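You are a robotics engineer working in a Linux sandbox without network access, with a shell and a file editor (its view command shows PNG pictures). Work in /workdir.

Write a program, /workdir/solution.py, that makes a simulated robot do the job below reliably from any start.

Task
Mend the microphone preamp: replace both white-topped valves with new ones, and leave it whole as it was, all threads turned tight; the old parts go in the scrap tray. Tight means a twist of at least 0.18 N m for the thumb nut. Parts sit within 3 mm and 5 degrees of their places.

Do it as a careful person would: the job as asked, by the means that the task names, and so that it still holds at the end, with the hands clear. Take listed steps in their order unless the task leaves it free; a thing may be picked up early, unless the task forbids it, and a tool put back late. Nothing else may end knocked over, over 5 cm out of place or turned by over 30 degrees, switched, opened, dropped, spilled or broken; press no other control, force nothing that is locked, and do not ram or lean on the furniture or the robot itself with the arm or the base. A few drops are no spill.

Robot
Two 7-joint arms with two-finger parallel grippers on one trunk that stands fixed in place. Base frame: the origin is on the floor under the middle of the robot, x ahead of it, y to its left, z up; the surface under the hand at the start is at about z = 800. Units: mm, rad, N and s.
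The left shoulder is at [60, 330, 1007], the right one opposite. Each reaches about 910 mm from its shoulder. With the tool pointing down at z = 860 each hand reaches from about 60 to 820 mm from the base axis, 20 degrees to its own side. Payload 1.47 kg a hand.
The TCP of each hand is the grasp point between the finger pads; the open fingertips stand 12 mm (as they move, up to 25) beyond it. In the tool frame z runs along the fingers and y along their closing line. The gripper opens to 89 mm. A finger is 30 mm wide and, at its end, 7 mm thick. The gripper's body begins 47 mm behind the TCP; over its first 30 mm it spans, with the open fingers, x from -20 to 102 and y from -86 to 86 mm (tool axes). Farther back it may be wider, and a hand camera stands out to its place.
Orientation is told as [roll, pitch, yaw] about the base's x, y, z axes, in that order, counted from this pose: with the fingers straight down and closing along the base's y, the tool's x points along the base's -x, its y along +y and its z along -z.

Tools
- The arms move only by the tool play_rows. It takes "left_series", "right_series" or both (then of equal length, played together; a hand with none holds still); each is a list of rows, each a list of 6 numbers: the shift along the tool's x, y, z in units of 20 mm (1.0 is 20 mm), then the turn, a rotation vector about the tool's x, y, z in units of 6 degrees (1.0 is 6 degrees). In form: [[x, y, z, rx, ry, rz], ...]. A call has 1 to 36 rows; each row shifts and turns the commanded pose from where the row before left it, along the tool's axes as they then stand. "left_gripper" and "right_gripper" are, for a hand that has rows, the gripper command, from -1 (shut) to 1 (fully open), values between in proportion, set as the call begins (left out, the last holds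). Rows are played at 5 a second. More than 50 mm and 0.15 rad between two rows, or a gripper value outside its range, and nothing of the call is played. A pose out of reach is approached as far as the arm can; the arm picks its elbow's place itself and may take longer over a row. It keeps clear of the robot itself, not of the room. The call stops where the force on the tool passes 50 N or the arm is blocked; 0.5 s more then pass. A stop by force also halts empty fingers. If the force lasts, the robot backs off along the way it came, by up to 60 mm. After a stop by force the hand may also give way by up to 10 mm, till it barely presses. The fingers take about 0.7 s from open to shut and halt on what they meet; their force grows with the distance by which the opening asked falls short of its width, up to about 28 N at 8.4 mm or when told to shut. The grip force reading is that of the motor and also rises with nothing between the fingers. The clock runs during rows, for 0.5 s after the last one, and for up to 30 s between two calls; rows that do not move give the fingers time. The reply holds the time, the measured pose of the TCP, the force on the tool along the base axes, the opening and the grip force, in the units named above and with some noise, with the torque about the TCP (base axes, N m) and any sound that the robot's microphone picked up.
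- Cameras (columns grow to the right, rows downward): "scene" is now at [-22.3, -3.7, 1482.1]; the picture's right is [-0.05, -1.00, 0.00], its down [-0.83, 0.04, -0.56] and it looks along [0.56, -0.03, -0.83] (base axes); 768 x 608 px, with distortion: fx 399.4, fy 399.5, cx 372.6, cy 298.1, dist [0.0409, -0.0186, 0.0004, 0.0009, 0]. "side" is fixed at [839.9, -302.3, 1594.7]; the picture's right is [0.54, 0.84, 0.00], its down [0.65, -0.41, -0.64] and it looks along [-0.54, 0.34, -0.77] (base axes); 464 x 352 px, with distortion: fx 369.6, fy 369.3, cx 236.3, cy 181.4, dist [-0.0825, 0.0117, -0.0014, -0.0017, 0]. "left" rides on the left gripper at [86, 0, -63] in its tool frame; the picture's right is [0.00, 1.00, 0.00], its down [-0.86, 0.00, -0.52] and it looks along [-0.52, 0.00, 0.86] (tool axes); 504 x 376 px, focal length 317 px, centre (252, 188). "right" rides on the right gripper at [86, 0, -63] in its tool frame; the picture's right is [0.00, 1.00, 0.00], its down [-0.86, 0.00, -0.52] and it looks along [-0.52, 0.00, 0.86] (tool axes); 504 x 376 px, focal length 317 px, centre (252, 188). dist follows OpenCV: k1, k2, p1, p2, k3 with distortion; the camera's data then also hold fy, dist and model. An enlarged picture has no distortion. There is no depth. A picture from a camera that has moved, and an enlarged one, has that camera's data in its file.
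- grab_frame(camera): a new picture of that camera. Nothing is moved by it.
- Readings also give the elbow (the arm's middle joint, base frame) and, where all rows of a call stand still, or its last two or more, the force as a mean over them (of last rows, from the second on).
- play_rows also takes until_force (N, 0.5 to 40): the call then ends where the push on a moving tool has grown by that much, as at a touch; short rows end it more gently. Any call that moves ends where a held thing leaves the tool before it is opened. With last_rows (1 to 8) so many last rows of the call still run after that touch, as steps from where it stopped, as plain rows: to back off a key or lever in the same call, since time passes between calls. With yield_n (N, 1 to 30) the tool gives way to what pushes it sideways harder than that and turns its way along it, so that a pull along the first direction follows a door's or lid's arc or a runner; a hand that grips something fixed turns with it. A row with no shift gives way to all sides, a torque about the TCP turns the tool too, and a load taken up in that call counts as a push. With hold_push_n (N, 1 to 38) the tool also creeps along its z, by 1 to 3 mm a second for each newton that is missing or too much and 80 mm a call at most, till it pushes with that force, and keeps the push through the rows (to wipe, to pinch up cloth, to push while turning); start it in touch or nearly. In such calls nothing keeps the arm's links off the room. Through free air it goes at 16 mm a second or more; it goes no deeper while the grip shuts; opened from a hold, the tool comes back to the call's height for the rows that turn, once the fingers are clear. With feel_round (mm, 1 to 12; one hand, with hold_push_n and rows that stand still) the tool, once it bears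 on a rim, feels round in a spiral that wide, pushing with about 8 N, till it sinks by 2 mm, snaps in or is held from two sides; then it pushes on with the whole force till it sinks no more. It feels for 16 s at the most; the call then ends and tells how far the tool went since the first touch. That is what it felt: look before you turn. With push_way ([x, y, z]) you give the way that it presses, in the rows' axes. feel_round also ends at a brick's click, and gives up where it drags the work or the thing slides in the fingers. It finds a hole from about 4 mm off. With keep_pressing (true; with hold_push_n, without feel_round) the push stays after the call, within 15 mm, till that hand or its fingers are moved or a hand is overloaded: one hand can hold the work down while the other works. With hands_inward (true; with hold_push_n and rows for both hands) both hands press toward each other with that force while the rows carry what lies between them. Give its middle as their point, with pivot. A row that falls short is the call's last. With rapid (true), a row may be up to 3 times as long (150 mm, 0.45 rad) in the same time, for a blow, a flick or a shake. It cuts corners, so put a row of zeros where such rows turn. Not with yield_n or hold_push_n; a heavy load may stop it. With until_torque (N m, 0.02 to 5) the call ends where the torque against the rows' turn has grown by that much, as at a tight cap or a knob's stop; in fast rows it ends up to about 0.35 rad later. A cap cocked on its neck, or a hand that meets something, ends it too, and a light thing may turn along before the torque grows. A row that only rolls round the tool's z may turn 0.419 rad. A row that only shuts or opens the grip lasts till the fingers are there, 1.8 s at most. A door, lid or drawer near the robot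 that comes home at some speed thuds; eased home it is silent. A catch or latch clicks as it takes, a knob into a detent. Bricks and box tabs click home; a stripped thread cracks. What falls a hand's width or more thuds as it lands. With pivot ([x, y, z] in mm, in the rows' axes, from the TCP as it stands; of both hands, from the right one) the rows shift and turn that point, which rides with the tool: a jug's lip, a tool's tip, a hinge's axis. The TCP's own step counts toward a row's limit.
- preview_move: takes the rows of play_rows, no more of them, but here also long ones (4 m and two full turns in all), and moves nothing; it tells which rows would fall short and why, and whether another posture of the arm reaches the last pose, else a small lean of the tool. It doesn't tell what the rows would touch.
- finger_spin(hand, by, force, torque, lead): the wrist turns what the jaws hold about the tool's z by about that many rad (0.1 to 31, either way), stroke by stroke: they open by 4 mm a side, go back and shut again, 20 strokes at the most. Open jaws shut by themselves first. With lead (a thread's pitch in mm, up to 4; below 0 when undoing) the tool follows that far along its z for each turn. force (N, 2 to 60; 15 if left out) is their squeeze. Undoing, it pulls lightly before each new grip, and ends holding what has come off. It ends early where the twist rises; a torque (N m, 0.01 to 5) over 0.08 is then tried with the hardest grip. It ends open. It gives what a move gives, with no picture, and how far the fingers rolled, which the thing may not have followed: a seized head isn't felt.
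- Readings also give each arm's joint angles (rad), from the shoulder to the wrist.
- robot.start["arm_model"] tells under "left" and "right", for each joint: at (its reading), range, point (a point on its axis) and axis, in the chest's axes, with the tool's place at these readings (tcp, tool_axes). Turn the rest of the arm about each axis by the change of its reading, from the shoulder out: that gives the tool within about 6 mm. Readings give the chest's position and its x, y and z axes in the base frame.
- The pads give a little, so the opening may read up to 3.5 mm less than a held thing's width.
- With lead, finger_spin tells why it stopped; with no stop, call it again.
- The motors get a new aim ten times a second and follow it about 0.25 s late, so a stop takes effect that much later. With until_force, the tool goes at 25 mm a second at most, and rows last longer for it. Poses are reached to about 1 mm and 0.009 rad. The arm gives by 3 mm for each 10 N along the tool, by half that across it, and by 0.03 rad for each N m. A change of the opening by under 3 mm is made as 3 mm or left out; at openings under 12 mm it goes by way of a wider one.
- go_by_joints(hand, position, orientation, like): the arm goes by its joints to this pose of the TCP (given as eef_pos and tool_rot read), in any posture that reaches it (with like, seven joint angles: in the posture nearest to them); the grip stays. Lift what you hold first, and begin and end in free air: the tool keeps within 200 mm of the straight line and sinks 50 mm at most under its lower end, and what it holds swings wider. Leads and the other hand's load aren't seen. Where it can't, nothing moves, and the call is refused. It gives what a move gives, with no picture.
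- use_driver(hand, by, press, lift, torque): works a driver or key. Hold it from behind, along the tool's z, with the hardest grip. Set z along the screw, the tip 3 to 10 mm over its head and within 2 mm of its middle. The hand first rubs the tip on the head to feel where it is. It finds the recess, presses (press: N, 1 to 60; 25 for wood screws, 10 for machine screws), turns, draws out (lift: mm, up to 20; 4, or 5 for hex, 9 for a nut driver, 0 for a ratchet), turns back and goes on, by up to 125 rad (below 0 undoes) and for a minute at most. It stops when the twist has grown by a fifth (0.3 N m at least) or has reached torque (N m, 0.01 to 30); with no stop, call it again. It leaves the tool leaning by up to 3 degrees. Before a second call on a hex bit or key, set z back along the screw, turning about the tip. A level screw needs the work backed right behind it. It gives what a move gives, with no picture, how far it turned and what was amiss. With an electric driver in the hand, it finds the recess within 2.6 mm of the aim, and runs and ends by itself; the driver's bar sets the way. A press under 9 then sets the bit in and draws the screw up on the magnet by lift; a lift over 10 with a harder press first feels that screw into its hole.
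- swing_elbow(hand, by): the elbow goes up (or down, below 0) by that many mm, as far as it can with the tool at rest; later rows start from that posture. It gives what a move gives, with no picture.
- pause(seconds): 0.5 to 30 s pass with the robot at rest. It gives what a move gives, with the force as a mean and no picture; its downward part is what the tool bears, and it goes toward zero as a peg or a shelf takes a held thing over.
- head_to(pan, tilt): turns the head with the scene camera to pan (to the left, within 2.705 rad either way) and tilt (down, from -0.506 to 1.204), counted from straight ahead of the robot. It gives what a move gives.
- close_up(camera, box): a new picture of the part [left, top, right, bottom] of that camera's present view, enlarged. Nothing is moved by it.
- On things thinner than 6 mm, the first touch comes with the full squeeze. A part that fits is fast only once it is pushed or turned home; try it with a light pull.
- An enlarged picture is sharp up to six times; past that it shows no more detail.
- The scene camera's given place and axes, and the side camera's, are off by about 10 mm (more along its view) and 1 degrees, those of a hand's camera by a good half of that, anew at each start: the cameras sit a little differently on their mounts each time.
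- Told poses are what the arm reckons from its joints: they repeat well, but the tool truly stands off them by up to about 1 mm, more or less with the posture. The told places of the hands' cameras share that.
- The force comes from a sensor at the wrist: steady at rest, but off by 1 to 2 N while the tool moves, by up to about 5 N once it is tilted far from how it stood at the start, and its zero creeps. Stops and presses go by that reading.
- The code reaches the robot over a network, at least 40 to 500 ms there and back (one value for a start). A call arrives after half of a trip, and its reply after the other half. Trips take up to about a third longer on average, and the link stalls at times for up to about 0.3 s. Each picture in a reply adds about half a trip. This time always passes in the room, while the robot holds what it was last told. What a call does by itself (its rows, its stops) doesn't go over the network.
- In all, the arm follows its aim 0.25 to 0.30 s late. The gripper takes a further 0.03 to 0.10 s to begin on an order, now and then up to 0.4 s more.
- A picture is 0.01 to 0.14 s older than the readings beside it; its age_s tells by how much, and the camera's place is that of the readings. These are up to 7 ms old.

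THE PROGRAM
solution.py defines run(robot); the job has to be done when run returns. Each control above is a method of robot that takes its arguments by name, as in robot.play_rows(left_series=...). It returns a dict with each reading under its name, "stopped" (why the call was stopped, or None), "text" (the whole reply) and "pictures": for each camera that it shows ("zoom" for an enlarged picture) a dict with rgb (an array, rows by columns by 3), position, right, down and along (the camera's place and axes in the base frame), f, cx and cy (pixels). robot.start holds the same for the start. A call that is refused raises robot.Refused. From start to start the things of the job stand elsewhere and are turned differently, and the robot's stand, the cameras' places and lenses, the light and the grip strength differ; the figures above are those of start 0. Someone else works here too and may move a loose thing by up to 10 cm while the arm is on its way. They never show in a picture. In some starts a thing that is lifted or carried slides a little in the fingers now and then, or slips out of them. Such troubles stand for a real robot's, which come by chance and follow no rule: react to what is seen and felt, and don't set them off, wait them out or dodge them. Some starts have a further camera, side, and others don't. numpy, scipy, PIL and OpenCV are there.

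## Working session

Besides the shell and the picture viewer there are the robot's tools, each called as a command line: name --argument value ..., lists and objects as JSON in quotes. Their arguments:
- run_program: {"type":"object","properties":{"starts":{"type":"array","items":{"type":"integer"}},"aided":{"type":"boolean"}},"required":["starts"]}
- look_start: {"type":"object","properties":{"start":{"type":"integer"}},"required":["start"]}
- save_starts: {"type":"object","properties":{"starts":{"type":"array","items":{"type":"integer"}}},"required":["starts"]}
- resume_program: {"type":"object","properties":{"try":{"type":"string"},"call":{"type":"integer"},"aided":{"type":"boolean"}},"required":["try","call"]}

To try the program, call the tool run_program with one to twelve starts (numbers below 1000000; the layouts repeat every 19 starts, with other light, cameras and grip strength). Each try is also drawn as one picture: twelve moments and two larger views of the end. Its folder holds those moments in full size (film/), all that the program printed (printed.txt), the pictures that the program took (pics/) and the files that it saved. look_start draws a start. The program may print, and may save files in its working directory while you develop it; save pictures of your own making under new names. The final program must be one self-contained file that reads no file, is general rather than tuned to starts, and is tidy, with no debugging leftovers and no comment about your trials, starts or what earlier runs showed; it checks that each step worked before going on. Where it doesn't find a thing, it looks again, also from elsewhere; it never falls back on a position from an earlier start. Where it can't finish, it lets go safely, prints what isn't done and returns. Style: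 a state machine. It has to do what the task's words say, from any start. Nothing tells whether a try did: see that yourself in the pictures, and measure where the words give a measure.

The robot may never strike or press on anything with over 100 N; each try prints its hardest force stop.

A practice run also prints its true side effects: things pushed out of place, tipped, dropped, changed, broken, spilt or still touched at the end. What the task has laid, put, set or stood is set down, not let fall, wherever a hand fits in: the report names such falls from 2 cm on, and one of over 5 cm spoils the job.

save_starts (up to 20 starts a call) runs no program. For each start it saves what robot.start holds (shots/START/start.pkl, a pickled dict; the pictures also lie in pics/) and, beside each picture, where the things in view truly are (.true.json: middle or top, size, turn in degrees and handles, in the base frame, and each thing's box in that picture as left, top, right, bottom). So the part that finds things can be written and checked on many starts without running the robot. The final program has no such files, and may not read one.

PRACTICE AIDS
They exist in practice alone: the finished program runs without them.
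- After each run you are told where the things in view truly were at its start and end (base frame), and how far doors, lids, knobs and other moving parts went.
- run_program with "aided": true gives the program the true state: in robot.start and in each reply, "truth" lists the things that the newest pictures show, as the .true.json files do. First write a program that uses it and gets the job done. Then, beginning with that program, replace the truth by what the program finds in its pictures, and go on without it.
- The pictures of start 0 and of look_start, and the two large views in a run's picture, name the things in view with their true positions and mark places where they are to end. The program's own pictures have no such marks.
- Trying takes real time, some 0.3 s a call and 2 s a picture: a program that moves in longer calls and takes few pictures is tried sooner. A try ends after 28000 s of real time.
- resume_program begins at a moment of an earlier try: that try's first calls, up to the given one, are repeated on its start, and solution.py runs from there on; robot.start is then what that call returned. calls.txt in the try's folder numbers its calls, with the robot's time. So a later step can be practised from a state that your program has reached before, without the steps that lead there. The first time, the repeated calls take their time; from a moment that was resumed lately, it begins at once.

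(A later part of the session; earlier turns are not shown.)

```bash
cd /workdir; sed -n 1,270p src/e_work.py
```

```text
# ---------------------------------------------------------------- taking and putting

@dataclass(eq=False)
class Grip:
    """How a hand takes a thing: the tool's pose in the thing's own axes, and the fingers on the way in."""
    hand: "Worker"
    place: np.ndarray
    axes: np.ndarray
    width: float
    opening: float
    margin: float = 6.0
    aside: float = 0.0
    frees_top: bool = False

    def pose(self, thing):
        return thing.spot.carry(self.place + UP * thing.foot), turn(UP * thing.spot.yaw) @ self.axes

    @property
    def lean(self):
        return float(np.arccos(min(-self.axes[2, 2], 1.0)))

    def way_in(self, thing):
        place, axes = self.pose(thing)
        return place + axes[:, 1] * self.aside, axes

    def lifts(self, thing, by=35.0):
        return all(self.hand.reaches(*self.pose(thing.raised(height)), 628) for height in (0, by))

    def fits(self, thing, but=None):
        return self.hand.fits(*self.way_in(thing), self.opening, self.margin, but or thing)

    def in_tool(self, points):
        return (points - self.place) @ self.axes


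class Worker(Hand):
    """A hand that minds the things on the bench, and what it holds.

    Its aim is the pose at which it is about to take or put something; aims that failed are shunned."""

    def __init__(self, link, name, bench):
        super().__init__(link, name)
        self.bench = bench
        self.load = self.grip = self.aim = None
        self.shunned = []
        self.parked = self.sits_true = False

    def play(self, rows, opening=None, **options):
        self.parked = False
        reply = super().play(rows, opening, **options)
        if self.load is not None and self.opening < self.grip.width - 8:
            lost, self.load = self.load, None
            self.sync()
            raise Slipped(lost.name, "slipped from the fingers")
        return reply

    def blinds(self):
        return super().blinds() + ([] if self.load is None else [self.grip.in_tool(corners(self.load.size))])

    def body(self, opening):
        points = hand_points(opening)
        return points if self.load is None else np.vstack([points, self.grip.in_tool(lattice(self.load.size))])

    def fits(self, place, axes, opening, margin, but=None):
        return (self.reaches(place, axes)
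                and self.bench.clearance(hand_points(opening) @ axes.T + place, but) >= margin
                and not any(np.linalg.norm(place - other) < 6 and angle_between(axes, other_axes) < 6 * DEG
                            for other, other_axes in self.shunned))

    def is_clear(self, body, place, axes, margin=10.0):
        points = body @ axes.T + place
        return points[:, 2].min() > TABLE + margin and self.bench.clearance(points) > margin

    def route(self, place, axes, opening):
        """Poses that lead to the given one, over the things on the way and no higher.

        A load is not raised before it has to be."""
        body = np.vstack([self.body(self.opening), hand_points(opening)])
        start = self.place, self.axes
        if self.load is not None and self.place[2] < place[2] - 20:
            for pose in self.path([(at(place, self.place[2]), axes)], 12, 0.07)[0]:
                if not (self.reaches(*pose) and self.is_clear(body, *pose)):
                    break
                start = pose
        lead = [start] * (start[0] is not self.place)
        for height in np.arange(min(self.place[2], place[2], 1130), 1140, 10):
            poses = [self.eased(at(end, height), end_axes) if height > end[2] else (end, end_axes)
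                     for end, end_axes in (start, (place, axes))]
            if all(self.is_clear(body, *pose) for pose in self.path(poses, 12, 0.07)[1]):
                return [*lead, *poses, (place, axes)]
        raise Trouble(f"the {self.name} hand has no free way")

    def travel(self, place, axes, opening=FULL_OPENING, slack=1.0):
        """Go round or over the things on the way; the opening holds for an empty hand."""
        self.mind_elbow()
        if self.load is None:
            self.follow(self.route(place, axes, opening), opening, 45.0, slack)
        else:
            self.follow(self.route(place, axes, self.opening), None, 30.0, slack)
        self.mind_elbow()

    def travel_over(self, place, axes, by=24.0):
        self.travel(*self.eased(place + UP * by, axes))

    def park(self):
        """Wait at the hand's own side, with the elbow turned in."""
        if self.parked:
            return
        left = self.name == "left"
        place = np.array([290.0, 400.0, 1100.0] if left else [240.0, max(self.bench.stud.y - 260, -330), 1100.0])
        outward = self.outward(place)
        self.travel(place, downward(outward), slack=10)
        posture = [-outward, -0.9, 0, 2.3, 0, 1.7, 0] if left else [outward - 0.9, -0.9, 0.5, 2.3, 0.4, 1.7, -0.6]
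        stopped = None
        with suppress(Trouble):
            stopped = self.link.call("go_by_joints", hand=self.name, position=list(self.read("eef_pos")),
                                     orientation=list(self.read("tool_rot")), like=posture)["stopped"]
        self.sync()
        self.parked = not stopped

    def withdraw(self):
        """Get clear of the work after a trouble."""
        self.sync()
        if self.aim is not None:
            self.shunned.append(self.aim)
        self.aim, self.sits_true = None, False
        if self.load is None and not self.parked and self.place[2] < 1050:
            self.let_go(max(self.opening + 6, 34.0), 50.0)
        elif self.load is not None and not self.is_clear(self.body(self.opening), self.place, self.axes):
            self.lift(30.0)

    def hover(self, target, axes, nearest=75):
        """Wait over a target, where the hand would go on to it."""
        for distance in range(nearest, 260, 15):
            pose = self.eased(target - axes[:, 2] * distance, axes)
            if self.is_clear(self.body(70.0), *pose):
                break
        self.travel(*pose, 70.0, slack=4)

    def look_down(self, target, distance, reach=None, side=None):
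        """Look at a target from as nearly straight above as the arm can."""
        outward = self.outward(target)
        side = outward if side is None else side
        axes = downward(side, LEVEL_LEAN, side)
        place = sight_pose(target, distance, axes)
        for _ in range(40):
            if self.stance(place, axes)[0] > 630:
                place = place - 10 * heading(outward)
        self.travel(place, axes, slack=4)
        return self.view() if reach is None else self.view(target, reach)

    def calibrate(self):
        """Look at the nut from several sides, to learn how the camera sits. Gives the nut's spot as this arm has it."""
        stud, sightings = self.bench.stud, []
        outward = self.outward(stud.xy)
        level = LEVEL_LEAN if self.name == "left" else 0.0
        self.mount, self.bias = np.zeros(6), np.zeros(3)
        self.sync()
        for twist, lean, farthest, aside in ((0, level, 250, 0), (-100, 0, 270, 110), (-100, 0, 158, 0), (0, 0, 158, 0),
                                             (100, 0, 158, 0), (100, 0, 270, -110), (0, level, 190, 0)):
            axes, top = downward(outward + twist * DEG, lean, outward), stud.point(z=NUT_TOP)
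            places = [sight_pose(top, distance, axes) + axes[:, 1] * aside for distance in range(farthest, 140, -20)]
            place = next((place for place in places if self.reaches(place, axes)), places[-1])
            self.follow([self.eased(place, axes)], FULL_OPENING, slack=4)
            view = self.view(top, 35 if sightings else 70)
            nut = find_nut(view, stud.xy, 35 if sightings else 60, GUARD_TOP)
            if nut is not None:
                sightings.append((view.picture, view.axes.T @ unit(nut.point(z=NUT_TOP) - view.origin),
                                  0.6 if lean else 0.4 if aside else 0.15))
                self.mount, stud, misses = fit_mount(sightings, nut)
        if len(sightings) < 5 or np.median(abs(misses)) > 2:
            raise Trouble(f"the {self.name} camera did not keep sight of the nut")
        self.bench.stud = stud
        return stud

    def sight_guard(self, guard):
        """The spot of a guard that stands upright on the bench about there, by its hole and its edges; or None."""
        hole, roundness = find_circle(self.view(guard.top, 30), guard.top, GUARD_CIRCLES, 15)
        spot, strength = find_guard_turn(self.view(guard.top, 105), hole.turned_to(guard.spot.yaw), guard.top[2],
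                                         10 * DEG)
        return spot if roundness > 0.5 and strength > GUARD_SHOWS else None

    def reach_round(self, thing, grip):
        """Bring the open fingers round a thing."""
        place, axes = self.aim = grip.way_in(thing)
        start = place - axes[:, 2] * (thing.top[2] + 10 + fingertip(grip.opening) - place[2]) / -axes[2, 2]
        self.travel(*self.eased(start, axes), grip.opening)
        self.settle(start, axes)
        if self.feel(place, 4.0):
            self.go(start)
            raise Missing(thing.name, "or something beside it stood in the fingers' way")
        self.aim = None

    def close_on(self, thing, grip):
        self.play([STILL] * 4, 0.0)
        if abs(self.opening - grip.width + 1) > 3:
            self.play([STILL] * 3, grip.opening)
            raise Missing(thing.name, "was not between the fingers")
        self.load, self.grip, self.sits_true = thing, grip, True
        self.bench.things = [other for other in self.bench.things if other is not thing]

    def take(self, thing, grip):
        self.reach_round(thing, grip)
        self.close_on(thing, grip)

    def lift(self, by, step=8.0):
        self.go(*self.eased(self.place + UP * by, self.axes), step=step)

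    def lift_off(self, by, force):
        """Lift the load, unless it is held fast."""
        if self.feel(self.place + UP * by, force):
            stuck = self.load
            self.bench.things.append(stuck)
            self.let_go(self.grip.opening)
            raise Trouble(f"the {stuck.name} is stuck")

    def spin(self, by, until, **options):
        """Turn the nut till the robot gives that reason for a stop. Tells whether it did, and how far it turned."""
        turned = 0.0
        for _ in range(6):
            reply = self.link.call("finger_spin", hand=self.name, by=by, lead=float(np.sign(by) * NUT_PITCH), force=20,
                                   **options)
            self.sync()
            turned += abs(reply["fingers rolled"])
            if until in (reply["stopped"] or ""):
                return True, turned
            if self.opening < NUT_SIZE[1] - 6:
                break
        return False, turned

    def let_go(self, opening, back=40.0):
        self.load = None
        self.play([STILL] * 3, opening)
        self.follow([self.eased(self.place - self.axes[:, 2] * back, self.axes)], step=15.0, slack=3)

    def set_down(self, place, axes):
        """Lower the load till it bears on what is under it, at about that pose."""
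        self.aim = place, axes
        self.travel_over(place, axes)
        self.go(place + UP * 24, axes)
        if not self.feel(place - UP * 18, slowly=24.0) or self.place[2] > place[2] + 14:
            self.go(place + UP * 24)
            raise Trouble(f"the {self.load.name} found no firm stand")
        self.aim = None

    def put(self, placed):
        self.set_down(*self.grip.pose(placed))
        self.bench.things.append(placed)
        self.let_go(self.grip.opening)

    def rub_in(self, place, axes, depth):
        """Set the load on at a place and rub it round. Tells whether it sank below that place by the depth."""
        self.go(at(self.place, place[2] + 2.5))
        self.settle(place + UP * 2.5, axes)
        if not self.feel(place - UP * (depth + 2), slowly=9.0) or self.place[2] < place[2] - depth:
            return True
        points = [*circle(1.0, count=6)] * 2 + [np.zeros(3)]
        return self.press(self.rows([(self.place + point, self.axes) for point in points]), 4)[0] < place[2] - depth

    def seek(self, place, axes, depth):
        """Try place after place round the given one, most of them the way in which a load slides, till it sinks."""
        around = Spot(*place[:2], bearing(axes[:, 0]))
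        offsets = ((0, 0), (2.2, 0), (-2.2, 0), (0, 2), (0, -2), (4.4, 0), (-4.4, 0))
        if not any(self.rub_in(around.point(*offset, place[2]), axes, depth) for offset in offsets):
            raise Trouble(f"the {self.load.name} did not find its seat")

    def mate(self, place, axes, depth):
        """From above, feel for the height at which the load bears beside its seat, then seek the seat.
```

```bash
cd /workdir; sed -n 270,520p src/e_work.py
```

```text
        """From above, feel for the height at which the load bears beside its seat, then seek the seat.

        The place is where it should bear. Gives the height at which it did."""
        self.settle(place + UP * 11 + axes[:, 1] * 4.5, axes, step=10.0)
        if not self.feel(self.place - UP * 19, slowly=19.0):
            raise Trouble(f"the {self.load.name} did not meet its seat")
        height = self.place[2]
        self.seek(at(place, height), axes, depth)
        return height

    def push_home(self):
        """Push a valve down till it is heard to snap in or, failing that, holds against a light pull."""
        for force in (18, 36):
            if "snap" in self.press([STILL] * 10, force, yield_n=1)[1]["text"]:
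                return
        if not self.feel(self.place + UP * 4, slowly=4.0):
            raise Trouble("the valve does not go home")
        self.press([STILL] * 10, 36, yield_n=1)

    def straighten(self, valve):
        """Grip a seated valve from slants to either side by turns, which brings its top over its foot."""
        self.load = None
        for side in np.array([30, -30, 30, -30, 0]) * DEG:
            self.play([STILL] * 3, 32.0)
            self.settle(*top_grip(self, side).pose(valve), step=10.0)
            self.play([STILL] * 4, 0.0)
        self.press([STILL] * 10, 18)


# ---------------------------------------------------------------- choosing grips and places

PIN_END_HOLD = 8.0
TOP_HOLD = 54.0
NUT_LEANS = np.array([0, 12, -12, 18, -18, 24, -24, 36]) * DEG
GUARD_LEANS = np.array([0, 12, 24, 36]) * DEG
ROLLING_HOLD = 28.0
TRAY_OPENING = 30.0
ALL_ROUND = np.arange(-180, 180, 30) * DEG


def nut_grip(hand, side, lean=0.0, opening=44.0, margin=4.0, shift=0.0):
    """A grip on the standing nut; the more it leans, the nearer to the pads' lower corners, less the shift."""
    axes = downward(side, lean, side)
    corner = np.array([-15.0 if lean >= 0 else 15.0, 0.0, fingertip(NUT_SIZE[1])])
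    aside = (min(15 * np.cos(lean), 4.5 / max(abs(np.tan(lean)), 0.1)) + shift) * np.sign(corner[0])
    return Grip(hand, heading(side) * aside + UP * 2.3 - axes @ corner, axes, NUT_SIZE[1], opening, margin)


def easiest_sides(hand, thing):
    """Sides for the camera in a thing's own axes, the easiest for the wrist first."""
    outward = hand.outward(thing.top) - thing.spot.yaw
    return sorted(np.arange(-180, 180, 15) * DEG, key=lambda side: abs(wrap(side - outward)))


def choose_nut_grip(hands, nut):
    """The most upright grip that there is room for."""
    leans = NUT_LEANS if nut.foot == TABLE else [0.0]
    for fingers, lean, hand in itertools.product(((44, 4, 0), (35, 2, 0), (35, 2, 6)), leans, hands):
        for side in easiest_sides(hand, nut):
            grip = nut_grip(hand, side, lean, *fingers)
            if grip.lifts(nut, 12) and (nut.foot > TABLE or grip.fits(nut)):
                return grip
    raise Trouble("no hand gets at the nut")


def hub_grip(hands, nut):
    """A grip on the hub of a nut that lies upside down, with the fingertips a little over its head; or None."""
    place = UP * (NUT_HEIGHT - HUB_HEIGHT + 2 + fingertip(2 * HUB_RADIUS))
    grips = (Grip(hand, place, downward(side), 2 * HUB_RADIUS, 23.0, 3.0)
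             for hand in hands for side in easiest_sides(hand, nut))
    return next((grip for grip in grips if grip.lifts(nut, 12) and grip.fits(nut)), None)


def guard_grip(hand, size, side, lean, along=0.0, deep=9.0):
    """A grip from above on a guard that stands or lies in that size."""
    axes = downward(side, lean, side)
    return Grip(hand, np.array([along, 0, size[2] - deep]) - 8 * axes[:, 2], axes, size[1],
                min(size[1] + 15, FULL_OPENING), 4.0)


def guard_grips(hands):
    return [guard_grip(hand, GUARD_SIZE, side, lean) for side in (0, np.pi) for lean in GUARD_LEANS for hand in hands]


def rolling_grip(hands, guard):
    """A grip from which a hand can offer the guard's left face to the other hand; or None."""
    grips = [guard_grip(hand, guard.size, side, lean, along, 18.0) for lean in GUARD_LEANS[:-1]
             for hand, side, along in zip(hands, (np.pi, 0.0), (ROLLING_HOLD, -ROLLING_HOLD))]
    return next((grip for grip in grips if grip.lifts(guard) and grip.fits(guard)), None)


def top_grip(hand, side=0.0):
    return Grip(hand, UP * TOP_HOLD, downward(side), STANDING_VALVE[1], 36.0)


def depth_above_table(axes, opening, width, aside):
    """How far beyond the TCP a lying valve's axis is when the fingertips just clear the bench."""
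    lowest = min(axes[2] @ (x, aside + y * (opening / 2 + 7), fingertip(width)) for x in (-15, 15) for y in (-1, 1))
    return (2.2 - lowest - VALVE_RADIUS) / -axes[2, 2]


def best_first(costed_choices):
    return [choice for _, choice in sorted(costed_choices, key=lambda pair: pair[0])]


def side_grips(*fingers):
    """Grips on the sides of a lying valve, for fingers that come in as (opening, margin, aside, added cost)."""
    for hold, side, pitch, roll, (opening, margin, aside, cost) in itertools.product(
            (PIN_END_HOLD, 5, 11, 15, 22, 30, 38, 44), (0, np.pi), range(-40, 41, 10), range(-16, 17, 8), fingers):
        axes = turn([roll * DEG, 0, 0]) @ turn([0, -pitch * DEG, 0]) @ downward(side)
        depth = depth_above_table(axes, opening, opening, aside)
        if depth - 10.5 * abs(np.tan(pitch * DEG)) < 23.5:
            frees_top = hold < 12 and -10 <= pitch <= 20
            cost += abs(pitch) + 2 * abs(roll) + abs(hold - (PIN_END_HOLD if frees_top else 30)) + side
            place = np.array([hold - VALVE_LENGTH / 2, 0, VALVE_RADIUS]) - axes[:, 2] * depth
            yield cost, Grip(None, place, axes, LYING_VALVE[1], opening, margin, aside, frees_top)


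def end_grips():
    """Grips on the ends of a lying valve."""
    for side, roll, shift, (opening, margin, cost) in itertools.product(
            (-np.pi / 2, np.pi / 2), range(-40, 41, 10), (0, 4, -4, 7, -7), ((72, 4, 0), (68, 2, 50))):
        axes = turn([roll * DEG, 0, 0]) @ downward(side)
        depth = depth_above_table(axes, opening, VALVE_LENGTH, 0) - shift * axes[2, 0] / -axes[2, 2]
        if depth < 17:
            place = UP * VALVE_RADIUS - axes[:, 2] * depth + axes[:, 0] * shift
            yield cost + abs(roll) + 2 * abs(shift), Grip(None, place, axes, VALVE_LENGTH, opening, margin)


SIDE_GRIPS = best_first(side_grips((34, 5, 0, 0), (29, 3, 0, 12), (32, 2.5, 3.5, 20), (32, 2.5, -3.5, 20)))
HANDING_GRIPS = [grip for grip in SIDE_GRIPS if grip.frees_top]
TIGHT_GRIPS = best_first([*end_grips(), *side_grips((30, 1, 3.5, 40), (30, 1, -3.5, 40))])


def lying_grip(hands, valve, grips):
    """The first of the grips with which one of the hands gets at a lying valve, or None."""
    return next((grip for grip in (replace(each, hand=hand) for each in grips for hand in hands)
                 if grip.fits(valve)), None)


def plan_slide(bench, hands, suits):
    """A grip on the empty holder, and a shift of it along the bench after which the bench suits; or None."""
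    for holder in bench.all("holder"):
        grips = [Grip(hand, np.array([along, 0, 29.0]), downward(side), HOLDER_SIZE[1], 56.0, 3.0)
                 for along in (0, 15, -15, 30, -30) for hand in hands for side in (0, np.pi)]
        for shift in (*circle(24, count=8), *circle(36, count=12)):
            halfway, slid = (holder.shifted(shift * share) for share in (0.5, 1.0))
            if (bench.grid.read(bench.top, slid.points()).all()
                    and all(bench.clearance(each.points(), holder) > 2 for each in (halfway, slid))):
                grip = next((grip for grip in grips if grip.fits(holder) and grip.fits(slid, holder)), None)
                with bench.supposing(holder, slid):
                    if grip is not None and suits():
                        return grip, shift
    return None


def plan_stand(bench, thing, grips, keep_free, suits=lambda placed: True):
    """One of the grips, and the thing as that grip stands it on the bench, away from the points to keep free."""
    grid, room = bench.grid, bench.room_for(thing.size, keep_free)
    yaws = np.arange(-90, 91, 15) * DEG if thing.name == "guard" else ALL_ROUND
    places = grid.points(TABLE)[::4, ::4, :2]
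    by_yaw = np.array([cv2.dilate(room, np.uint8(grid.beyond(thing.size, yaw, 1) < 0))[::4, ::4]
                       + 10 * abs(wrap(yaw - thing.spot.yaw)) for yaw in yaws])
    by_grip = np.array([0.5 * np.maximum(np.linalg.norm(places - grip.hand.shoulder[:2], axis=-1) - 660, 0)
                        + 200 * grip.lean for grip in grips])
    costs = by_grip[:, None] + by_yaw + 0.3 * np.linalg.norm(places - bench.stud.xy, axis=-1)
    for index in np.argsort(costs, axis=None)[:np.isfinite(costs).sum()]:
        which, turned, row, column = np.unravel_index(index, costs.shape)
        grip, placed = grips[which], replace(thing, spot=Spot(*places[row, column], yaws[turned]), foot=TABLE)
        if grip.lifts(placed, 24) and grip.fits(placed, thing) and suits(placed):
            return grip, placed
    raise Trouble(f"there is no room for the {thing.name}")


def tray_places(bench):
    """How ill a place in the tray suits, and a valve as it would lie there, clear of the walls.

    Best is across an end of the tray, worst is on the scrap."""
    tray = bench.one("tray")
    for slant, along in itertools.product(range(-180, 180, 15), range(-32, 33, 8)):
        spot = Spot(*tray.spot.point(along)[:2], tray.spot.yaw + slant * DEG)
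        valve = Thing("stray valve", LYING_VALVE, spot, TRAY_FLOOR)
        if tray.distance(valve.corners(-3)).min() > 3:
            on_scrap = valve.level_distance(bench.scrap).min(initial=9) < 2
            yield abs(abs(slant) - 90) / 2 - 2 * abs(along) + 1000 * on_scrap, valve.raised(10 * on_scrap)


def plan_lay_down(hand):
    """A pose in which a valve held by its top leans into the tray, as flat as can be; or None."""
    choices = []
    for (cost, valve), lean in itertools.product(tray_places(hand.bench), np.array([60, 45, 38, 30]) * DEG):
        axes = downward(valve.spot.yaw, lean, valve.spot.yaw)
        rest = max(6 * np.sin(lean), VALVE_RADIUS * np.sin(lean) - 7 * np.cos(lean))
        place = valve.spot.point(VALVE_LENGTH / 2 - 4, 0, valve.foot + rest) - axes[:, 2] * TOP_HOLD
        choices += [(cost - lean / DEG + tightness, (place, axes, margin))
                    for margin, stretch, tightness in ((4, 330, 0), (2, 300, 200), (1, 270, 400))
                    if hand.stance(place, axes)[0] > stretch]
    return next(((place, axes) for place, axes, margin in best_first(choices)
                 if hand.fits(place, axes, TRAY_OPENING, margin)), None)


def plan_flat_in_tray(grip):
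    """A pose in which a grip on a lying valve lays it in the tray; or None."""
    places = best_first(tray_places(grip.hand.bench))
    return next((grip.pose(valve) for valve in places if grip.lifts(valve) and grip.fits(valve)), None)


def valve_offer(giver, taker):
    """The taker's grip on the giver's valve, and the two hands' poses as counted from the valve's middle."""
    way_in_tool = giver.grip.axes[0]
    lean = np.pi / 4 + np.arcsin(way_in_tool[2]) / 2
    way = unit([0, taker.shoulder[1], 0]) * np.sin(lean) + UP * np.cos(lean)
    axes = frame(way, UP) @ frame(way_in_tool, -UP).T
    return top_grip(taker), [(-axes @ giver.grip.in_tool(UP * VALVE_RADIUS), axes),
                             (way * (TOP_HOLD - VALVE_LENGTH / 2), frame(-way, -UP))]


def nut_offer(giver, taker):
    """The taker's grip on the head of the giver's nut, and the two hands' poses as counted from the nut's middle."""
    taken = Grip(taker, UP * (HUB_HEIGHT + 3 + fingertip(NUT_SIZE[1])), downward(0.0), NUT_SIZE[1], 36.0)
    poses = []
    for hand, distance in ((giver, giver.grip.place[2] - 2), (taker, taken.place[2])):
        back = unit([0, hand.shoulder[1], 0])
        poses.append((back * (distance - NUT_HEIGHT / 2), frame(-back, UP)))
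    return taken, poses


def guard_offer(giver, taker):
    """The taker's grip on the left face of the giver's guard, and the poses as counted from the guard's middle."""
    given, size = giver.grip, giver.load.size
    taken = guard_grip(taker, rolled(size), bearing(given.axes[:, 0]), 0, -np.sign(given.place[0]) * ROLLING_HOLD, 18.0)
    along = np.array([np.sign(taken.axes[0, 0]), 0.0, 0.0])
    poses = []
    for grip, height in ((given, size[2]), (taken, size[1])):
        axes = frame(unit([0, grip.hand.shoulder[1], 0]) + UP, along)
        poses.append((axes @ (grip.place - UP * height / 2), axes @ grip.axes))
    return taken, poses


def plan_meeting(giver, grip, poses):
    """The poses of the giver and of the hand that takes over with that grip, shifted to where there is room."""
    stud, taker = giver.bench.stud, grip.hand
    for z, y, x in itertools.product(range(900, 1100, 20), (60, 100, 20), (0, -50, 50, -100, 100)):
        middle = np.array([np.clip(stud.x, 420, 500) + x, stud.y + y, z])
        giver_pose, (place, axes) = shifted = [(middle + place, axes) for place, axes in poses]
        if (giver.reaches(*giver_pose) and giver.is_clear(giver.body(giver.grip.width + 18), *giver_pose, 18)
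                and giver.stance(*giver_pose)[0] > 330 and taker.fits(place, axes, grip.opening + 8, 18)
                and taker.stance(place - axes[:, 2] * 100, axes)[0] > 330):
            return shifted
    raise Trouble(f"there is no room to hand the {giver.load.name} over")
```

```bash
cd /workdir; sed -n 1,300p src/f_job.py
```

```text
# ---------------------------------------------------------------- the job

OLD_VALVES = 2
TIGHT = 0.27
NUT_SEAT = 3.5
MOST_STEPS, MOST_SETBACKS, MOST_SETBACKS_IN_A_STATE = 300, 30, 10


class Job:
    """The state machine. Each state is a method that does one step, checks it and names the next state."""

    def __init__(self, robot):
        self.link = Link(robot)
        self.bench = Bench()
        self.hands = self.left, self.right = [Worker(self.link, name, self.bench) for name in ("left", "right")]
        self.setbacks = Counter()
        self.trouble = None
        self.opened = self.room_made = self.guard_rolled = self.nut_upended = False
        self.threaded = True
        self.refitted = set()
        self.scrapped = self.strays = 0

    def run(self):
        state = self.locate
        for count in itertools.count():
            state = self.step(self.give_up if count == MOST_STEPS else state)
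            if state is None:
                return

    def step(self, state):
        try:
            return state()
        except Exception as trouble:
            print(f"{state.__name__}: {trouble}")
            self.trouble = trouble
            self.setbacks[state.__name__] += 1
        if state == self.give_up:
            return None
        if sum(self.setbacks.values()) > MOST_SETBACKS or self.setbacks[state.__name__] > MOST_SETBACKS_IN_A_STATE:
            return self.give_up
        return self.recover

    # ---- what there is to do

    def other(self, hand):
        return self.right if hand is self.left else self.left

    def use(self, hand):
        self.other(hand).park()
        return hand

    def holder(self):
        return next((hand for hand in self.hands if hand.load is not None), None)

    def held(self):
        return Counter(hand.load.name for hand in self.hands if hand.load is not None)

    def sockets(self, *contents):
        return [along for along, content in self.bench.sockets.items() if content in contents]

    def valves_done(self):
        return len(self.sockets("sound")) == len(SOCKETS)

    def pulled(self):
        return 0 if self.sockets("unseen") else OLD_VALVES - len(self.sockets("old"))

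    def lacking(self):
        """The things that are needed, and whose places are not known."""
        valves = OLD_VALVES if self.sockets("unseen") else len(self.sockets("old", "empty"))
        wanted = Counter({"nut": 1, "guard": 1, "tray": 1, "stray valve": self.strays,
                          "valve": valves - self.held()["upright valve"]})
        return wanted - Counter(thing.name for thing in self.bench.things) - self.held()

    def decide(self):
        bench = self.bench
        if not self.opened and not bench.all("nut"):
            return self.locate
        if self.lacking():
            return self.survey
        if self.holder() is not None:
            return self.state_for_load(self.holder())
        if bench.all("stray valve"):
            return self.fetch_valve
        if self.valves_done():
            if "guard" not in self.refitted:
                return self.fetch_guard
            return self.finish if "nut" in self.refitted else self.fetch_nut
        if bench.one("nut").foot > TABLE:
            return self.fetch_nut
        if bench.one("guard").foot > TABLE:
            return self.fetch_guard
        states = {"unseen": self.inspect, "old": self.pull, "loose": self.reseat, "empty": self.fetch_valve,
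                  "new": self.inspect}
        return next(state for content, state in states.items() if self.sockets(content))

    def state_for_load(self, hand):
        """A load that may not sit true in the fingers is put down and taken afresh."""
        name, true = hand.load.name, hand.sits_true
        if name == "nut":
            ready = true and "guard" in self.refitted and hand.grip.lean < 15 * DEG and not self.nut_upended
            return self.screw_on if ready else self.stow_nut
        if name == "guard":
            return self.fit_guard if true and self.valves_done() and self.takes_home(hand.grip) else self.stow_guard
        if name == "valve":
            return self.hand_over if true and hand.grip.frees_top and hand in self.givers() else self.lay_aside
        if name == "upright valve":
            return self.insert if true else self.regrip
        return self.scrap if true or name == "old valve" else self.lay_aside

    def recover(self):
        if all(hand.aim is None for hand in self.hands):
            for hand in self.hands:
                hand.shunned.clear()
        for hand in self.hands:
            hand.withdraw()
        if not isinstance(self.trouble, Missing):
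            return self.decide
        self.bench.guard_fell |= isinstance(self.trouble, Slipped) and self.trouble.name == "guard"
        self.bench.forget(self.trouble.name)
        return self.inspect if self.opened else self.decide

    def give_up(self):
        for hand in self.hands:
            with suppress(Trouble):
                hand.withdraw()
        for hand in self.hands:
            if hand.load is not None:
                with suppress(Trouble):
                    self.use(hand).put(plan_stand(self.bench, hand.load, [hand.grip], NO_POINTS)[1])
        return self.finish

    def finish(self):
        for hand in sorted(self.hands, key=lambda hand: hand.parked):
            with suppress(Trouble):
                hand.park()
        tasks = {"the new valves are not both in their sockets": self.valves_done(),
                 "the old valves are not both in the scrap tray": self.scrapped >= OLD_VALVES,
                 "the guard is not back on": "guard" in self.refitted or not self.opened,
                 "the thumb nut is not back on and tight": "nut" in self.refitted or not self.opened}
        undone = [task for task, done in tasks.items() if not done]
        print("Not done: " + "; ".join(undone) + "." if undone else "The preamp is mended.")

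    # ---- finding the work

    def locate(self):
        """Find the preamp by its brass nut; on a later try, with the hands aside and the head turned."""
        tries = sum(self.setbacks.values())
        if tries:
            for hand in self.hands:
                hand.park()
            self.link.call("head_to", pan=0.2 * (tries % 3 - 1), tilt=0.9)
        for camera in ("scene", "side"):
            if camera in self.link.robot.start["pictures"]:
                nut = spot_nut(View(self.link.picture(camera)), Grid((STAND_FRONT, -450), (850, 450), 1.5), GUARD_TOP)
                if nut is not None:
                    self.bench.stud = nut
                    return self.calibrate
        raise Trouble("the preamp is not in sight")

    def calibrate(self):
        bench = self.bench
        by_right, by_left = (self.use(hand).calibrate() for hand in (self.right, self.left))
        self.right.bias = at(by_right.xy - by_left.xy, 0)
        self.right.sync()
        bench.stud, _ = find_guard_turn(self.left.view(by_left.point(z=GUARD_TOP), 105), by_left.turned_to(0))
        bench.things = [self.guard_at_home(), bench.on_preamp("nut", NUT_SIZE, foot=GUARD_TOP)]
        return self.decide

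    def survey(self):
        """Look the bench over, line by line, till nothing is lacking."""
        hand, bench, views = self.use(self.left), self.bench, []
        for aside in (40, -70, 150):
            views += [hand.look_down(np.array([x, bench.stud.y + aside, TABLE]), 350, side=-15 * DEG)
                      for x in range(300, 821, 130)]
            bench.forget("tray", "holder", "valve", "stray valve")
            self.confirm_valves(hand, bench.read(views, ["holder", *self.lacking()], self.strays > 0))
            bench.sort_out_clutter()
            if not self.lacking():
                return self.decide
        self.strays = len(bench.all("stray valve"))
        for name in self.lacking():
            raise Missing(name, "is not in sight")
        return self.decide

    def confirm_valves(self, hand, spots):
        """Look closely at the spots that may hold a valve, till none is lacking."""
        names = ("valve", "stray valve") if self.pulled() > self.scrapped else ("valve",)
        for spot in spots[:8]:
            if any(name in self.lacking() for name in names):
                view = hand.look_down(spot.point(z=TABLE + VALVE_RADIUS), 300, 50)
                valve, match = max((lying_valve(view, spot, name) for name in names), key=lambda pair: pair[1])
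                apart = all(valve.spot.gap(other.spot) > 15 for other in self.bench.things)
                if match > VALVE_SHOWS and apart and valve.name in self.lacking():
                    self.bench.things.append(valve)

    def inspect(self):
        """Look down on the preamp: for a lost guard or nut and, with the guard off, at what the sockets hold."""
        bench, lacking = self.bench, self.lacking()
        distance = 230 + 15 * (self.setbacks["inspect"] % 3)
        view = self.use(self.left).look_down(bench.stud.point(z=VALVE_TOP), distance, 105)
        if "guard" in lacking and find_guard_turn(view, bench.stud, span=10 * DEG)[1] > GUARD_SHOWS:
            bench.things.append(self.guard_at_home())
        spot = find_nut(view, bench.stud.xy, 90, GUARD_TOP) if "nut" in lacking else None
        if spot is not None and self.guard_at_home().level_distance(spot.point()) == 0:
            perched = spot.gap(bench.stud) < 8 and not self.threaded
            bench.things.append(Thing("nut", NUT_SIZE, spot, STUD_TOP if perched else GUARD_TOP))
        if any(guard.foot == TABLE for guard in bench.all("guard")):
            self.note_sockets({along: read_socket(view, self.seated(along).spot) for along in SOCKETS})
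        return self.check_tray if self.pulled() > self.scrapped and bench.all("tray") else self.decide

    def note_sockets(self, seen):
        sockets = self.bench.sockets
        if self.sockets("unseen"):
            if Counter(seen.values()) != {"old": OLD_VALVES, "sound": len(SOCKETS) - OLD_VALVES}:
                raise Trouble("the white-topped valves cannot be told from the others")
            sockets.update(seen)
        for along in self.sockets("old", "empty", "loose", "new"):
            if seen[along] == "empty":
                sockets[along] = "empty"
            elif sockets[along] == "new":
                sockets[along] = "sound"
            elif sockets[along] == "empty" and self.holder() is None:
                sockets[along] = "old" if self.pulled() > self.scrapped else "loose"

    def look_in_tray(self, hand):
        """Find the tray anew, past the hand's load, and note the scrap in it. Tells how many valves that is."""
        tray = self.bench.one("tray")
        view = hand.look_down(tray.top - 70 * heading(hand.outward(tray.top)), 300)
        box = find_box([(view, redness(view.rgb))], Grid.around(tray.top, 110, 2.0), [TRAY_SIZE])
        if box is None:
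            raise Missing("tray")
        _, tray.spot = box
        self.bench.scrap, count = read_tray(view, tray.spot)
        return count

    def check_tray(self):
        self.scrapped = min(self.look_in_tray(self.use(self.left)), self.pulled())
        self.strays = self.pulled() - self.scrapped - self.held()["old valve"]
        return self.decide

    def workroom(self):
        """Points that things put aside should keep away from: tray, holder, and valves with the hands at them."""
        points = [NO_POINTS] + [box.points() for box in self.bench.all("tray") + self.bench.all("holder")]
        for valve in self.bench.all("valve"):
            points.append(valve.points())
            grip = lying_grip(self.givers(), valve, HANDING_GRIPS) or lying_grip(self.hands, valve, SIDE_GRIPS[:200])
            if grip is not None:
                place, axes = grip.way_in(valve)
                points.append(hand_points(grip.opening) @ axes.T + place)
        return np.vstack(points)

    def pass_on(self, giver, thing, grip, poses):
        """The other hand takes the giver's load, which is that thing to it, with that grip."""
        taker = self.other(self.use(giver))
        giver_pose, (place, axes) = plan_meeting(giver, grip, poses)
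        giver.travel(*giver_pose)
        giver.settle(*giver_pose)
        taker.travel(place - axes[:, 2] * 100, axes, min(grip.opening + 8, FULL_OPENING))
        taker.settle(place - axes[:, 2] * 45, step=20.0)
        if taker.feel(place, 4.0):
            raise Trouble(f"the fingers met something on the way to the {giver.load.name}")
        taker.close_on(thing, grip)
        giver.let_go(giver.grip.width + 18, 70.0)

    # ---- the nut

    def fetch_nut(self):
        bench, nut = self.bench, self.bench.one("nut")
        grip = choose_nut_grip(self.hands, nut)
        hand = self.use(grip.hand)
        hand.hover(nut.top, grip.pose(nut)[1])
        view = hand.view(nut.top, 35)
        spot = find_nut(view, nut.spot.xy, 20, nut.foot)
        if spot is None:
            raise Missing("nut")
        hub = None if self.threaded else find_hub(view, spot.point(z=nut.top[2]))
        nut.spot, self.nut_upended = (hub or spot).turned_to(nut.spot.yaw), hub is not None
        if self.nut_upended and hub_grip(self.hands, nut):
            return self.turn_nut_over
        if not self.opened:
            bench.stud = spot.turned_to(bench.stud.yaw)
        hand.reach_round(nut, grip)
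        self.opened = True
        if self.threaded and nut.foot > TABLE:
            hand.spin(-31, "come off")
        hand.close_on(nut, grip)
        hand.lift_off(20.0, 8.0)
        self.threaded = False
        return self.decide

    def turn_nut_over(self):
        """Pass a nut that fell on its head to the other hand, which takes it from the opposite side."""
        nut = self.bench.one("nut")
        grip = hub_grip(self.hands, nut)
        giver, taker = self.use(grip.hand), self.other(grip.hand)
        giver.reach_round(nut, grip)
        giver.feel(giver.place - UP * 5, slowly=5.0)
        giver.close_on(nut, grip)
```

```bash
cd /workdir; sed -n 300,580p src/f_job.py; cat z_dev.py
```

```text
        giver.close_on(nut, grip)
        giver.lift_off(20.0, 8.0)
        self.pass_on(giver, nut, *nut_offer(giver, taker))
        self.nut_upended = taker.sits_true = False
        return self.decide

    def stow_nut(self):
        hand, guard, keep_free = self.use(self.holder()), self.bench.one("guard"), self.workroom()
        if not self.valves_done() and guard.foot > TABLE:
            keep_free = np.vstack([keep_free, self.plan_guard_stand(guard, self.home_grips())[1].points()])
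        hand.load.spot = hand.load.spot.turned_to(bearing(hand.axes[:, 0]))
        leans = NUT_LEANS[:2] if hand.grip.lean < 5 * DEG else [np.arcsin(hand.grip.axes[2, 0])]
        grips = [replace(nut_grip(hand, 0, lean), width=hand.grip.width) for lean in leans]
        hand.grip, placed = plan_stand(self.bench, hand.load, grips, keep_free,
                                       lambda placed: not self.nut_upended or hub_grip(self.hands, placed))
        hand.put(placed)
        return self.decide

    def screw_on(self):
        hand, stud = self.use(self.holder()), self.bench.stud
        side = bearing(hand.grip.axes[:, 0])
        nut = Thing("nut", NUT_SIZE, stud.turned_to(hand.outward(stud.xy) - side), STUD_TOP)
        hand.travel_over(*hand.grip.pose(nut))
        height = hand.mate(*hand.grip.pose(nut), 2.0)
        if height - hand.press([STILL] * 10, 5, yield_n=1)[0] < NUT_SEAT:
            raise Trouble("the nut does not sit on the stud")
        hand.load, self.threaded = None, True
        self.bench.things.append(replace(nut, foot=GUARD_TOP))
        hand.play([STILL] * 3, hand.grip.opening)
        hand.settle(*nut_grip(hand, side).pose(nut.raised(-4)))
        tight, turned = hand.spin(31, "torque asked for", torque=TIGHT)
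        hand.let_go(hand.grip.opening)
        if not tight or turned < 25:
            raise Trouble("the nut did not run down its thread and turn tight")
        self.refitted.add("nut")
        return self.decide

    # ---- the guard

    def guard_at_home(self):
        return self.bench.on_preamp("guard", GUARD_SIZE)

    def takes_home(self, grip):
        return grip.lifts(self.guard_at_home(), 70)

    def home_grips(self):
        return [grip for grip in guard_grips(self.hands) if self.takes_home(grip)]

    def plan_guard_stand(self, guard, grips):
        home_grips = self.home_grips()

        def suits(placed):
            return (any(grip.lifts(placed) and grip.fits(placed, guard) for grip in home_grips)
                    and not (self.bench.guard_fell and rolling_grip(self.hands, placed) is None))

        return plan_stand(self.bench, guard, grips, self.workroom(), suits)

    def choose_guard_grip(self, guard):
        if guard.foot > TABLE:
            return self.plan_guard_stand(guard, self.home_grips())[0]
        for grip in self.home_grips() + guard_grips(self.hands):
            if grip.lifts(guard) and grip.fits(guard):
                return grip
        raise Missing("guard", "is out of the hands' reach")

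    def fetch_guard(self):
        guard = self.bench.one("guard")
        if self.bench.guard_fell and guard.foot == TABLE:
            return self.check_guard
        grip = self.choose_guard_grip(guard)
        hand = self.use(grip.hand)
        if guard.foot == TABLE:
            hand.hover(guard.top, grip.pose(guard)[1], 110)
            spot = hand.sight_guard(guard)
            if spot is None:
                raise Missing("guard")
            guard.spot = spot
        self.bench.guard_fell = False
        hand.take(guard, grip)
        hand.lift_off(30.0, 10.0)
        if guard.foot > TABLE:
            hand.lift(68.0, 20.0)
        return self.decide

    def check_guard(self):
        """See whether a guard that fell stands upright; seen at a slant, only then is its hole in the middle."""
        hand, guard = self.use(self.left), self.bench.one("guard")
        upright = replace(guard, size=GUARD_SIZE)
        hand.look_down(upright.top - 90 * heading(hand.outward(upright.top)), 230)
        spot = hand.sight_guard(upright)
        if spot is None:
            return self.roll_guard
        guard.size, guard.spot = GUARD_SIZE, spot
        self.bench.guard_fell = self.guard_rolled = False
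        return self.decide

    def roll_guard(self):
        """Give a fallen guard a quarter turn about its length from hand to hand, each time the same way round."""
        guard = self.bench.one("guard")
        if not self.guard_rolled and rolling_grip(self.hands, guard) is None:
            guard.spot.yaw += np.pi
        grip = rolling_grip(self.hands, guard)
        if grip is None:
            raise Missing("guard", "is out of the hands' reach")
        giver, taker = self.use(grip.hand), self.other(grip.hand)
        giver.take(guard, grip)
        giver.lift_off(30.0, 10.0)
        self.pass_on(giver, replace(guard, size=rolled(guard.size)), *guard_offer(giver, taker))
        self.guard_rolled, taker.sits_true = True, False
        return self.decide

    def stow_guard(self):
        hand = self.use(self.holder())
        hand.put(self.plan_guard_stand(hand.load, [hand.grip])[1])
        return self.decide

    def fit_guard(self):
        hand, bench, guard = self.use(self.holder()), self.bench, self.guard_at_home()
        perched, axes = hand.grip.pose(guard.raised(GUARD_PERCH))
        hand.travel_over(perched, axes, 85.0)
        hand.go(perched + UP * 57, axes)
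        if hand.feel(perched + UP * 20, 4.0):
            raise Trouble("the guard does not go over the valves")
        height = hand.mate(perched, axes, 2.0)
        if height - hand.press([STILL] * 10, 5, yield_n=1)[0] < 0.7 * GUARD_PERCH:
            raise Trouble("the guard does not go down over the stud")
        bench.things.append(guard)
        hand.let_go(hand.grip.opening, 45.0)
        view = self.use(self.left).look_down(guard.top, 220, 105)
        spot, strength = find_guard_turn(view, bench.stud, span=10 * DEG)
        if strength < GUARD_SHOWS or abs(spot.yaw - bench.stud.yaw) > 3 * DEG:
            raise Trouble("the guard does not sit straight")
        self.refitted.add("guard")
        return self.decide

    # ---- the valves

    def seated(self, along, name="upright valve"):
        return self.bench.on_preamp(name, STANDING_VALVE, along, foot=VALVE_FOOT)

    def hands_at(self, along):
        return [hand for hand in self.hands if top_grip(hand).lifts(self.seated(along), 22)]

    def givers(self):
        """The hands whose other hand reaches the next socket to fill."""
        takers = self.hands_at((self.sockets("empty") or SOCKETS[-1:])[0])
        return [hand for hand in self.hands if self.other(hand) in takers]

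    def pull(self):
        along = self.sockets("old")[0]
        hand = next((hand for hand in self.hands_at(along) if plan_lay_down(hand) is not None), None)
        if hand is None:
            raise Trouble("no hand gets from the old valve to the tray")
        self.use(hand).take(self.seated(along, "old valve"), top_grip(hand))
        hand.go(hand.place + UP * 22, step=1.5)
        self.bench.sockets[along] = "empty"
        return self.decide

    def scrap(self):
        hand = self.use(self.holder())
        self.look_in_tray(hand)
        pose = plan_lay_down(hand) if hand.load.name == "old valve" else plan_flat_in_tray(hand.grip)
        if pose is None:
            raise Trouble("the old valve cannot be laid in the tray")
        hand.set_down(*pose)
        hand.let_go(TRAY_OPENING if hand.load.name == "old valve" else hand.grip.opening, 50.0)
        return self.check_tray

    def plan_pick(self, valves, hands, tight=False):
        """A valve and a grip on it, or None. Best is a grip from which the valve can be handed over."""
        givers = [hand for hand in self.givers() if hand in hands]
        choices = [(givers, HANDING_GRIPS), (givers, SIDE_GRIPS),
                   ([hand for hand in hands if hand not in givers], SIDE_GRIPS), (hands, TIGHT_GRIPS * tight)]
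        for (able, grips), valve in itertools.product(choices, valves):
            grip = lying_grip(able, valve, grips)
            if grip is not None:
                return valve, grip
        return None

    def to_fetch(self):
        return self.bench.all("stray valve") or self.bench.all("valve")

    def fetch_valve(self):
        pick = self.plan_pick(self.to_fetch(), self.hands, tight=self.room_made)
        if pick is None and not self.room_made:
            return self.make_room
        if pick is None:
            raise Trouble("no hand gets at the valve")
        valve, grip = pick
        hand = self.use(grip.hand)
        view = hand.look_down(valve.spot.point(z=TABLE + VALVE_RADIUS), 280, 50)
        seen, match = lying_valve(view, valve.spot, valve.name)
        if match < VALVE_SHOWS - 0.05:
            raise Missing(valve.name)
        valve.spot = seen.spot
        pick = self.plan_pick([valve], [hand], tight=self.room_made)
        if pick is not None:
            hand.take(*pick)
            hand.lift(25.0)
        return self.decide

    def make_room(self):
        """Slide the empty holder a little, if that lets the fingers at a valve; then look at the bench anew."""
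        bench, valves, self.room_made = self.bench, self.to_fetch(), True
        slide = plan_slide(bench, self.hands,
                           lambda: any(lying_grip(self.hands, valve, SIDE_GRIPS[:200]) for valve in valves))
        if slide is not None:
            grip, shift = slide
            hand = self.use(grip.hand)
            try:
                hand.reach_round(bench.one("holder"), grip)
                hand.play([STILL] * 4, 0.0)
                hand.feel(hand.place + shift + UP, 8.0)
                hand.let_go(grip.opening)
            finally:
                bench.forget(valves[0].name)
        return self.decide

    def lay_aside(self):
        """Lay the valve where a hand can take it by its pins' end."""
        hand, givers = self.use(self.holder()), self.givers()
        grips = HANDING_GRIPS if self.setbacks["lay_aside"] else HANDING_GRIPS[:60]
        hand.put(plan_stand(self.bench, hand.load, [hand.grip], self.workroom(),
                            lambda placed: lying_grip(givers, placed, grips))[1])
        return self.decide

    def hand_over(self):
        giver = self.holder()
        self.pass_on(giver, self.seated(SOCKETS[0]), *valve_offer(giver, self.other(giver)))
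        return self.decide

    def regrip(self):
        """Stand the valve on the bench, and grip it afresh with the hand turned crosswise."""
        hand = self.use(self.holder())
        valve, crosswise = hand.load, top_grip(hand, np.pi / 2)
        grip, placed = plan_stand(self.bench, valve, [hand.grip], self.workroom(),
                                  lambda placed: crosswise.lifts(placed) and crosswise.fits(placed))
        hand.set_down(*grip.pose(placed))
        hand.load = None
        hand.play([STILL] * 3, 44.0)
        hand.go(*crosswise.pose(placed))
        hand.close_on(valve, grip)
        hand.lift(25.0)
        return self.decide

    def insert(self):
        hand, along = self.use(self.holder()), self.sockets("empty")[0]
        valve = self.seated(along)
        home, axes = hand.grip.pose(valve)
        hand.travel_over(self.bench.stud.point(along, 50, home[2]), axes, 45.0)
        rim = at(home, SOCKET_TOP)
        ring, roundness = find_circle(hand.view(rim, 30), rim, SOCKET_CIRCLES, 6)
        if roundness > 0.5:
            valve.spot = ring.turned_to(valve.spot.yaw)
        place = valve.spot.point(z=SOCKET_TOP + TOP_HOLD)
        hand.travel_over(place, axes)
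        hand.mate(place, axes, 0.8)
        hand.push_home()
        self.bench.sockets[along] = "new"
        hand.straighten(valve)
        hand.let_go(36.0, 45.0)
        return self.decide

    def reseat(self):
        """Take a valve that has dropped into a socket out again, to put it in properly."""
        along = self.sockets("loose")[0]
        hand = self.use(self.hands_at(along)[0])
        hand.take(self.seated(along), top_grip(hand))
        hand.go(hand.place + UP * 22, step=1.5)
        hand.sits_true, self.bench.sockets[along] = False, "empty"
        return self.decide


def run(robot):
    Job(robot).run()


# ---- development hooks
import pickle, traceback, re as _re, io as _io, glob as _glob
np.set_printoptions(precision=1, suppress=True, linewidth=170)
SPY_HELD = False
_LOG = open('log.txt', 'w'); _VIEWS = []; _STATES = {}; _NOW = dict(state='', job=None)
def log(*a): print(*a, file=_LOG, flush=True)
def _truth(rep):
    return ' '.join(f"{t['name'].split()[0][:6]}{t['name'].split()[-1][:3]}{[round(float(c)) for c in t['centre']]}y{t.get('yaw')}t{t.get('tilt')}".replace(' ', '')
                    for t in rep.get('truth', []) if 'centre' in t and any(k in t['name'] for k in ('topped', 'nut', 'guard', 'tray', 'valve holder', 'microphone')))
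class _Spy:
    def __init__(self, robot): self._r = robot; self.start = robot.start; self.Refused = robot.Refused; self.n = 0; self.last_truth = None; self.last = None
    def __getattr__(self, name):
        def f(**k):
            self.n += 1
            try: rep = getattr(self._r, name)(**k)
            except self._r.Refused as e:
                log(self.n, name, 'REFUSED', e); self.n -= 1; raise
            h = k.get('hand') or k.get('camera') or ('left' if 'left_series' in k else 'right')
            opts = {a: (len(b) if 'series' in a else round(b, 2) if isinstance(b, float) else b) for a, b in k.items() if a not in ('push_way', 'position', 'orientation', 'like', 'hand', 'camera')}
            if name in ('grab_frame', 'close_up'): log(self.n, name, h, f'#{len(_VIEWS)}', _truth(rep))
            elif name == 'preview_move': log(self.n, name, rep['text'][:200])
            elif h + '_eef_pos' in rep:
                self.last = rep
                log(self.n, f"{rep['time']:.0f}s", name[:6], h[0], ' '.join(f"{a.split('_')[-1][:5]}={b}" for a, b in opts.items()), rep[h + '_eef_pos'], 'w', rep[h + '_gripper_width'], 'F', rep[h + '_force'], 'el', [int(e) for e in rep[h + '_elbow']],
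                    rep.get('fingers rolled', ''), ' '.join(_re.findall(r'heard: .*', rep['text'])), (rep['stopped'] or '')[:160], 'q', [round(q, 2) for q in rep[h + '_joint angles']])
            self.last_truth = rep.get('truth')
            job = _NOW['job']
            if SPY_HELD and name == 'play_rows' and job and self.start.get('truth'):
                hand = getattr(job, h)
                if hand.load is not None:
                    self.n += 1
                    T = [t for t in self._r.grab_frame(camera=h).get('truth', []) if 'centre' in t and hand.load.name.split()[-1].replace('valve', 'topped') in t['name']]
                    p = np.array(rep[h + '_eef_pos']); A = Rotation.from_euler("xyz", rep[h + '_tool_rot']).as_matrix() @ downward(np.pi)
                    if T:
                        t = min(T, key=lambda t: np.linalg.norm(t['centre'] - p)); log('   HELD', hand.load.name, (t['centre'] - p) @ A, 'tilt', t['tilt'], 'lean', round(np.arccos(min(1, -A[2, 2])) / DEG), 'yaw', round(wrap(t['yaw'] * DEG - bearing(A[:, 1]) + np.pi / 2) / DEG), 'c', t['centre'])
            return rep
        return f
_view = Hand.view
def _keep(self, target=None, reach=None):
    v = _view(self, target, reach)
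    _VIEWS.append(dict(state=_NOW['state'], hand=self.name, picture=v.picture, mount=self.mount.copy(), blinds=[cv2.convexHull(np.float32(v.project(b)), returnPoints=False).ravel() for b in v.blinds], target=target, stud=(self.bench.stud.x, self.bench.stud.y, self.bench.stud.yaw), pose=self.measured(), truth=self.link.robot.last_truth, opening=self.opening, call=self.link.robot.n))
    _VIEWS[-1]['blinds'] = [b[i] for b, i in zip(v.blinds, _VIEWS[-1]['blinds'])]
    return v
Hand.view = _keep
class _P(pickle.Pickler):
    def persistent_id(self, o):
        if isinstance(o, _Spy): return 'robot'
        if isinstance(o, type) and o.__module__ == Job.__module__: return o.__name__
class _U(pickle.Unpickler):
    def persistent_load(self, i): return self.robot if i == 'robot' else globals()[i]
_step = Job.step
def _logged(self, state):
    n = self.link.robot.n
    _NOW['state'] = state.__name__; state.__name__ != 'decide' and log('=====', state.__name__, 'call', n, ''.join(c[0] for c in self.bench.sockets.values()))
    self.trouble, tr = None if state.__name__ != 'recover' else Trouble('x'), self.trouble
    keep = self.link.reply; self.link.reply = {k: v for k, v in keep.items() if k not in ('pictures', 'truth')}
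    b = _io.BytesIO(); _P(b).dump(self); self.link.reply = keep; self.trouble = tr
    import zlib; n in _STATES or _STATES.setdefault(n, (state.__name__, zlib.compress(b.getvalue(), 1)))
    def traced():
        try: return state()
        except Trouble as e: log('TROUBLE', e); raise
        except Exception: log('BUG', traceback.format_exc()); raise
    traced.__name__ = state.__name__
    return _step(self, state if state.__name__ == 'give_up' else traced)
Job.step = _logged
def load_job(run, call, robot):
    import zlib
    name, data = pickle.load(open(_glob.glob(f'/workdir/runs/{run}*/states.pkl')[0], 'rb'))[call]
    u = _U(_io.BytesIO(zlib.decompress(data))); u.robot = robot
    return u.load(), name
def run(robot):
    spy = _Spy(robot)
    try:
        if robot.start['time'] > 0:
            run_name, call = open('/workdir/resume.txt').read().split()[:2]
            spy.start = dict(pickle.load(open('/workdir/shots/19/start.pkl', 'rb')), truth=robot.start.get('truth'))
            job, name = load_job(run_name, int(call), spy); spy.n = int(call); _NOW['job'] = job
            if not hasattr(job.bench, 'front'): job.bench.front = 300.0; job.bench.bare = job.bench.free.copy()
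            if not hasattr(job.bench, 'guard_fell'): job.bench.guard_fell = job.guard_rolled = False
            if not hasattr(job, 'nut_upended'): job.nut_upended = False
            if 'EXPERIMENT' in globals(): return EXPERIMENT(job)
            state = getattr(job, name)
            while state is not None: state = job.step(state)
        else:
            job = _NOW['job'] = Job(spy); job.run()
    except Exception as e:
        print('FAILED in', _NOW['state'], repr(e)); log('FAILED', traceback.format_exc())
    finally:
        log('things', [(t.name, t.spot.xy, round(t.spot.yaw / DEG)) for t in _NOW['job'].bench.things])
        pickle.dump(_VIEWS, open('views.pkl', 'wb')); pickle.dump(_STATES, open('states.pkl', 'wb'))
```

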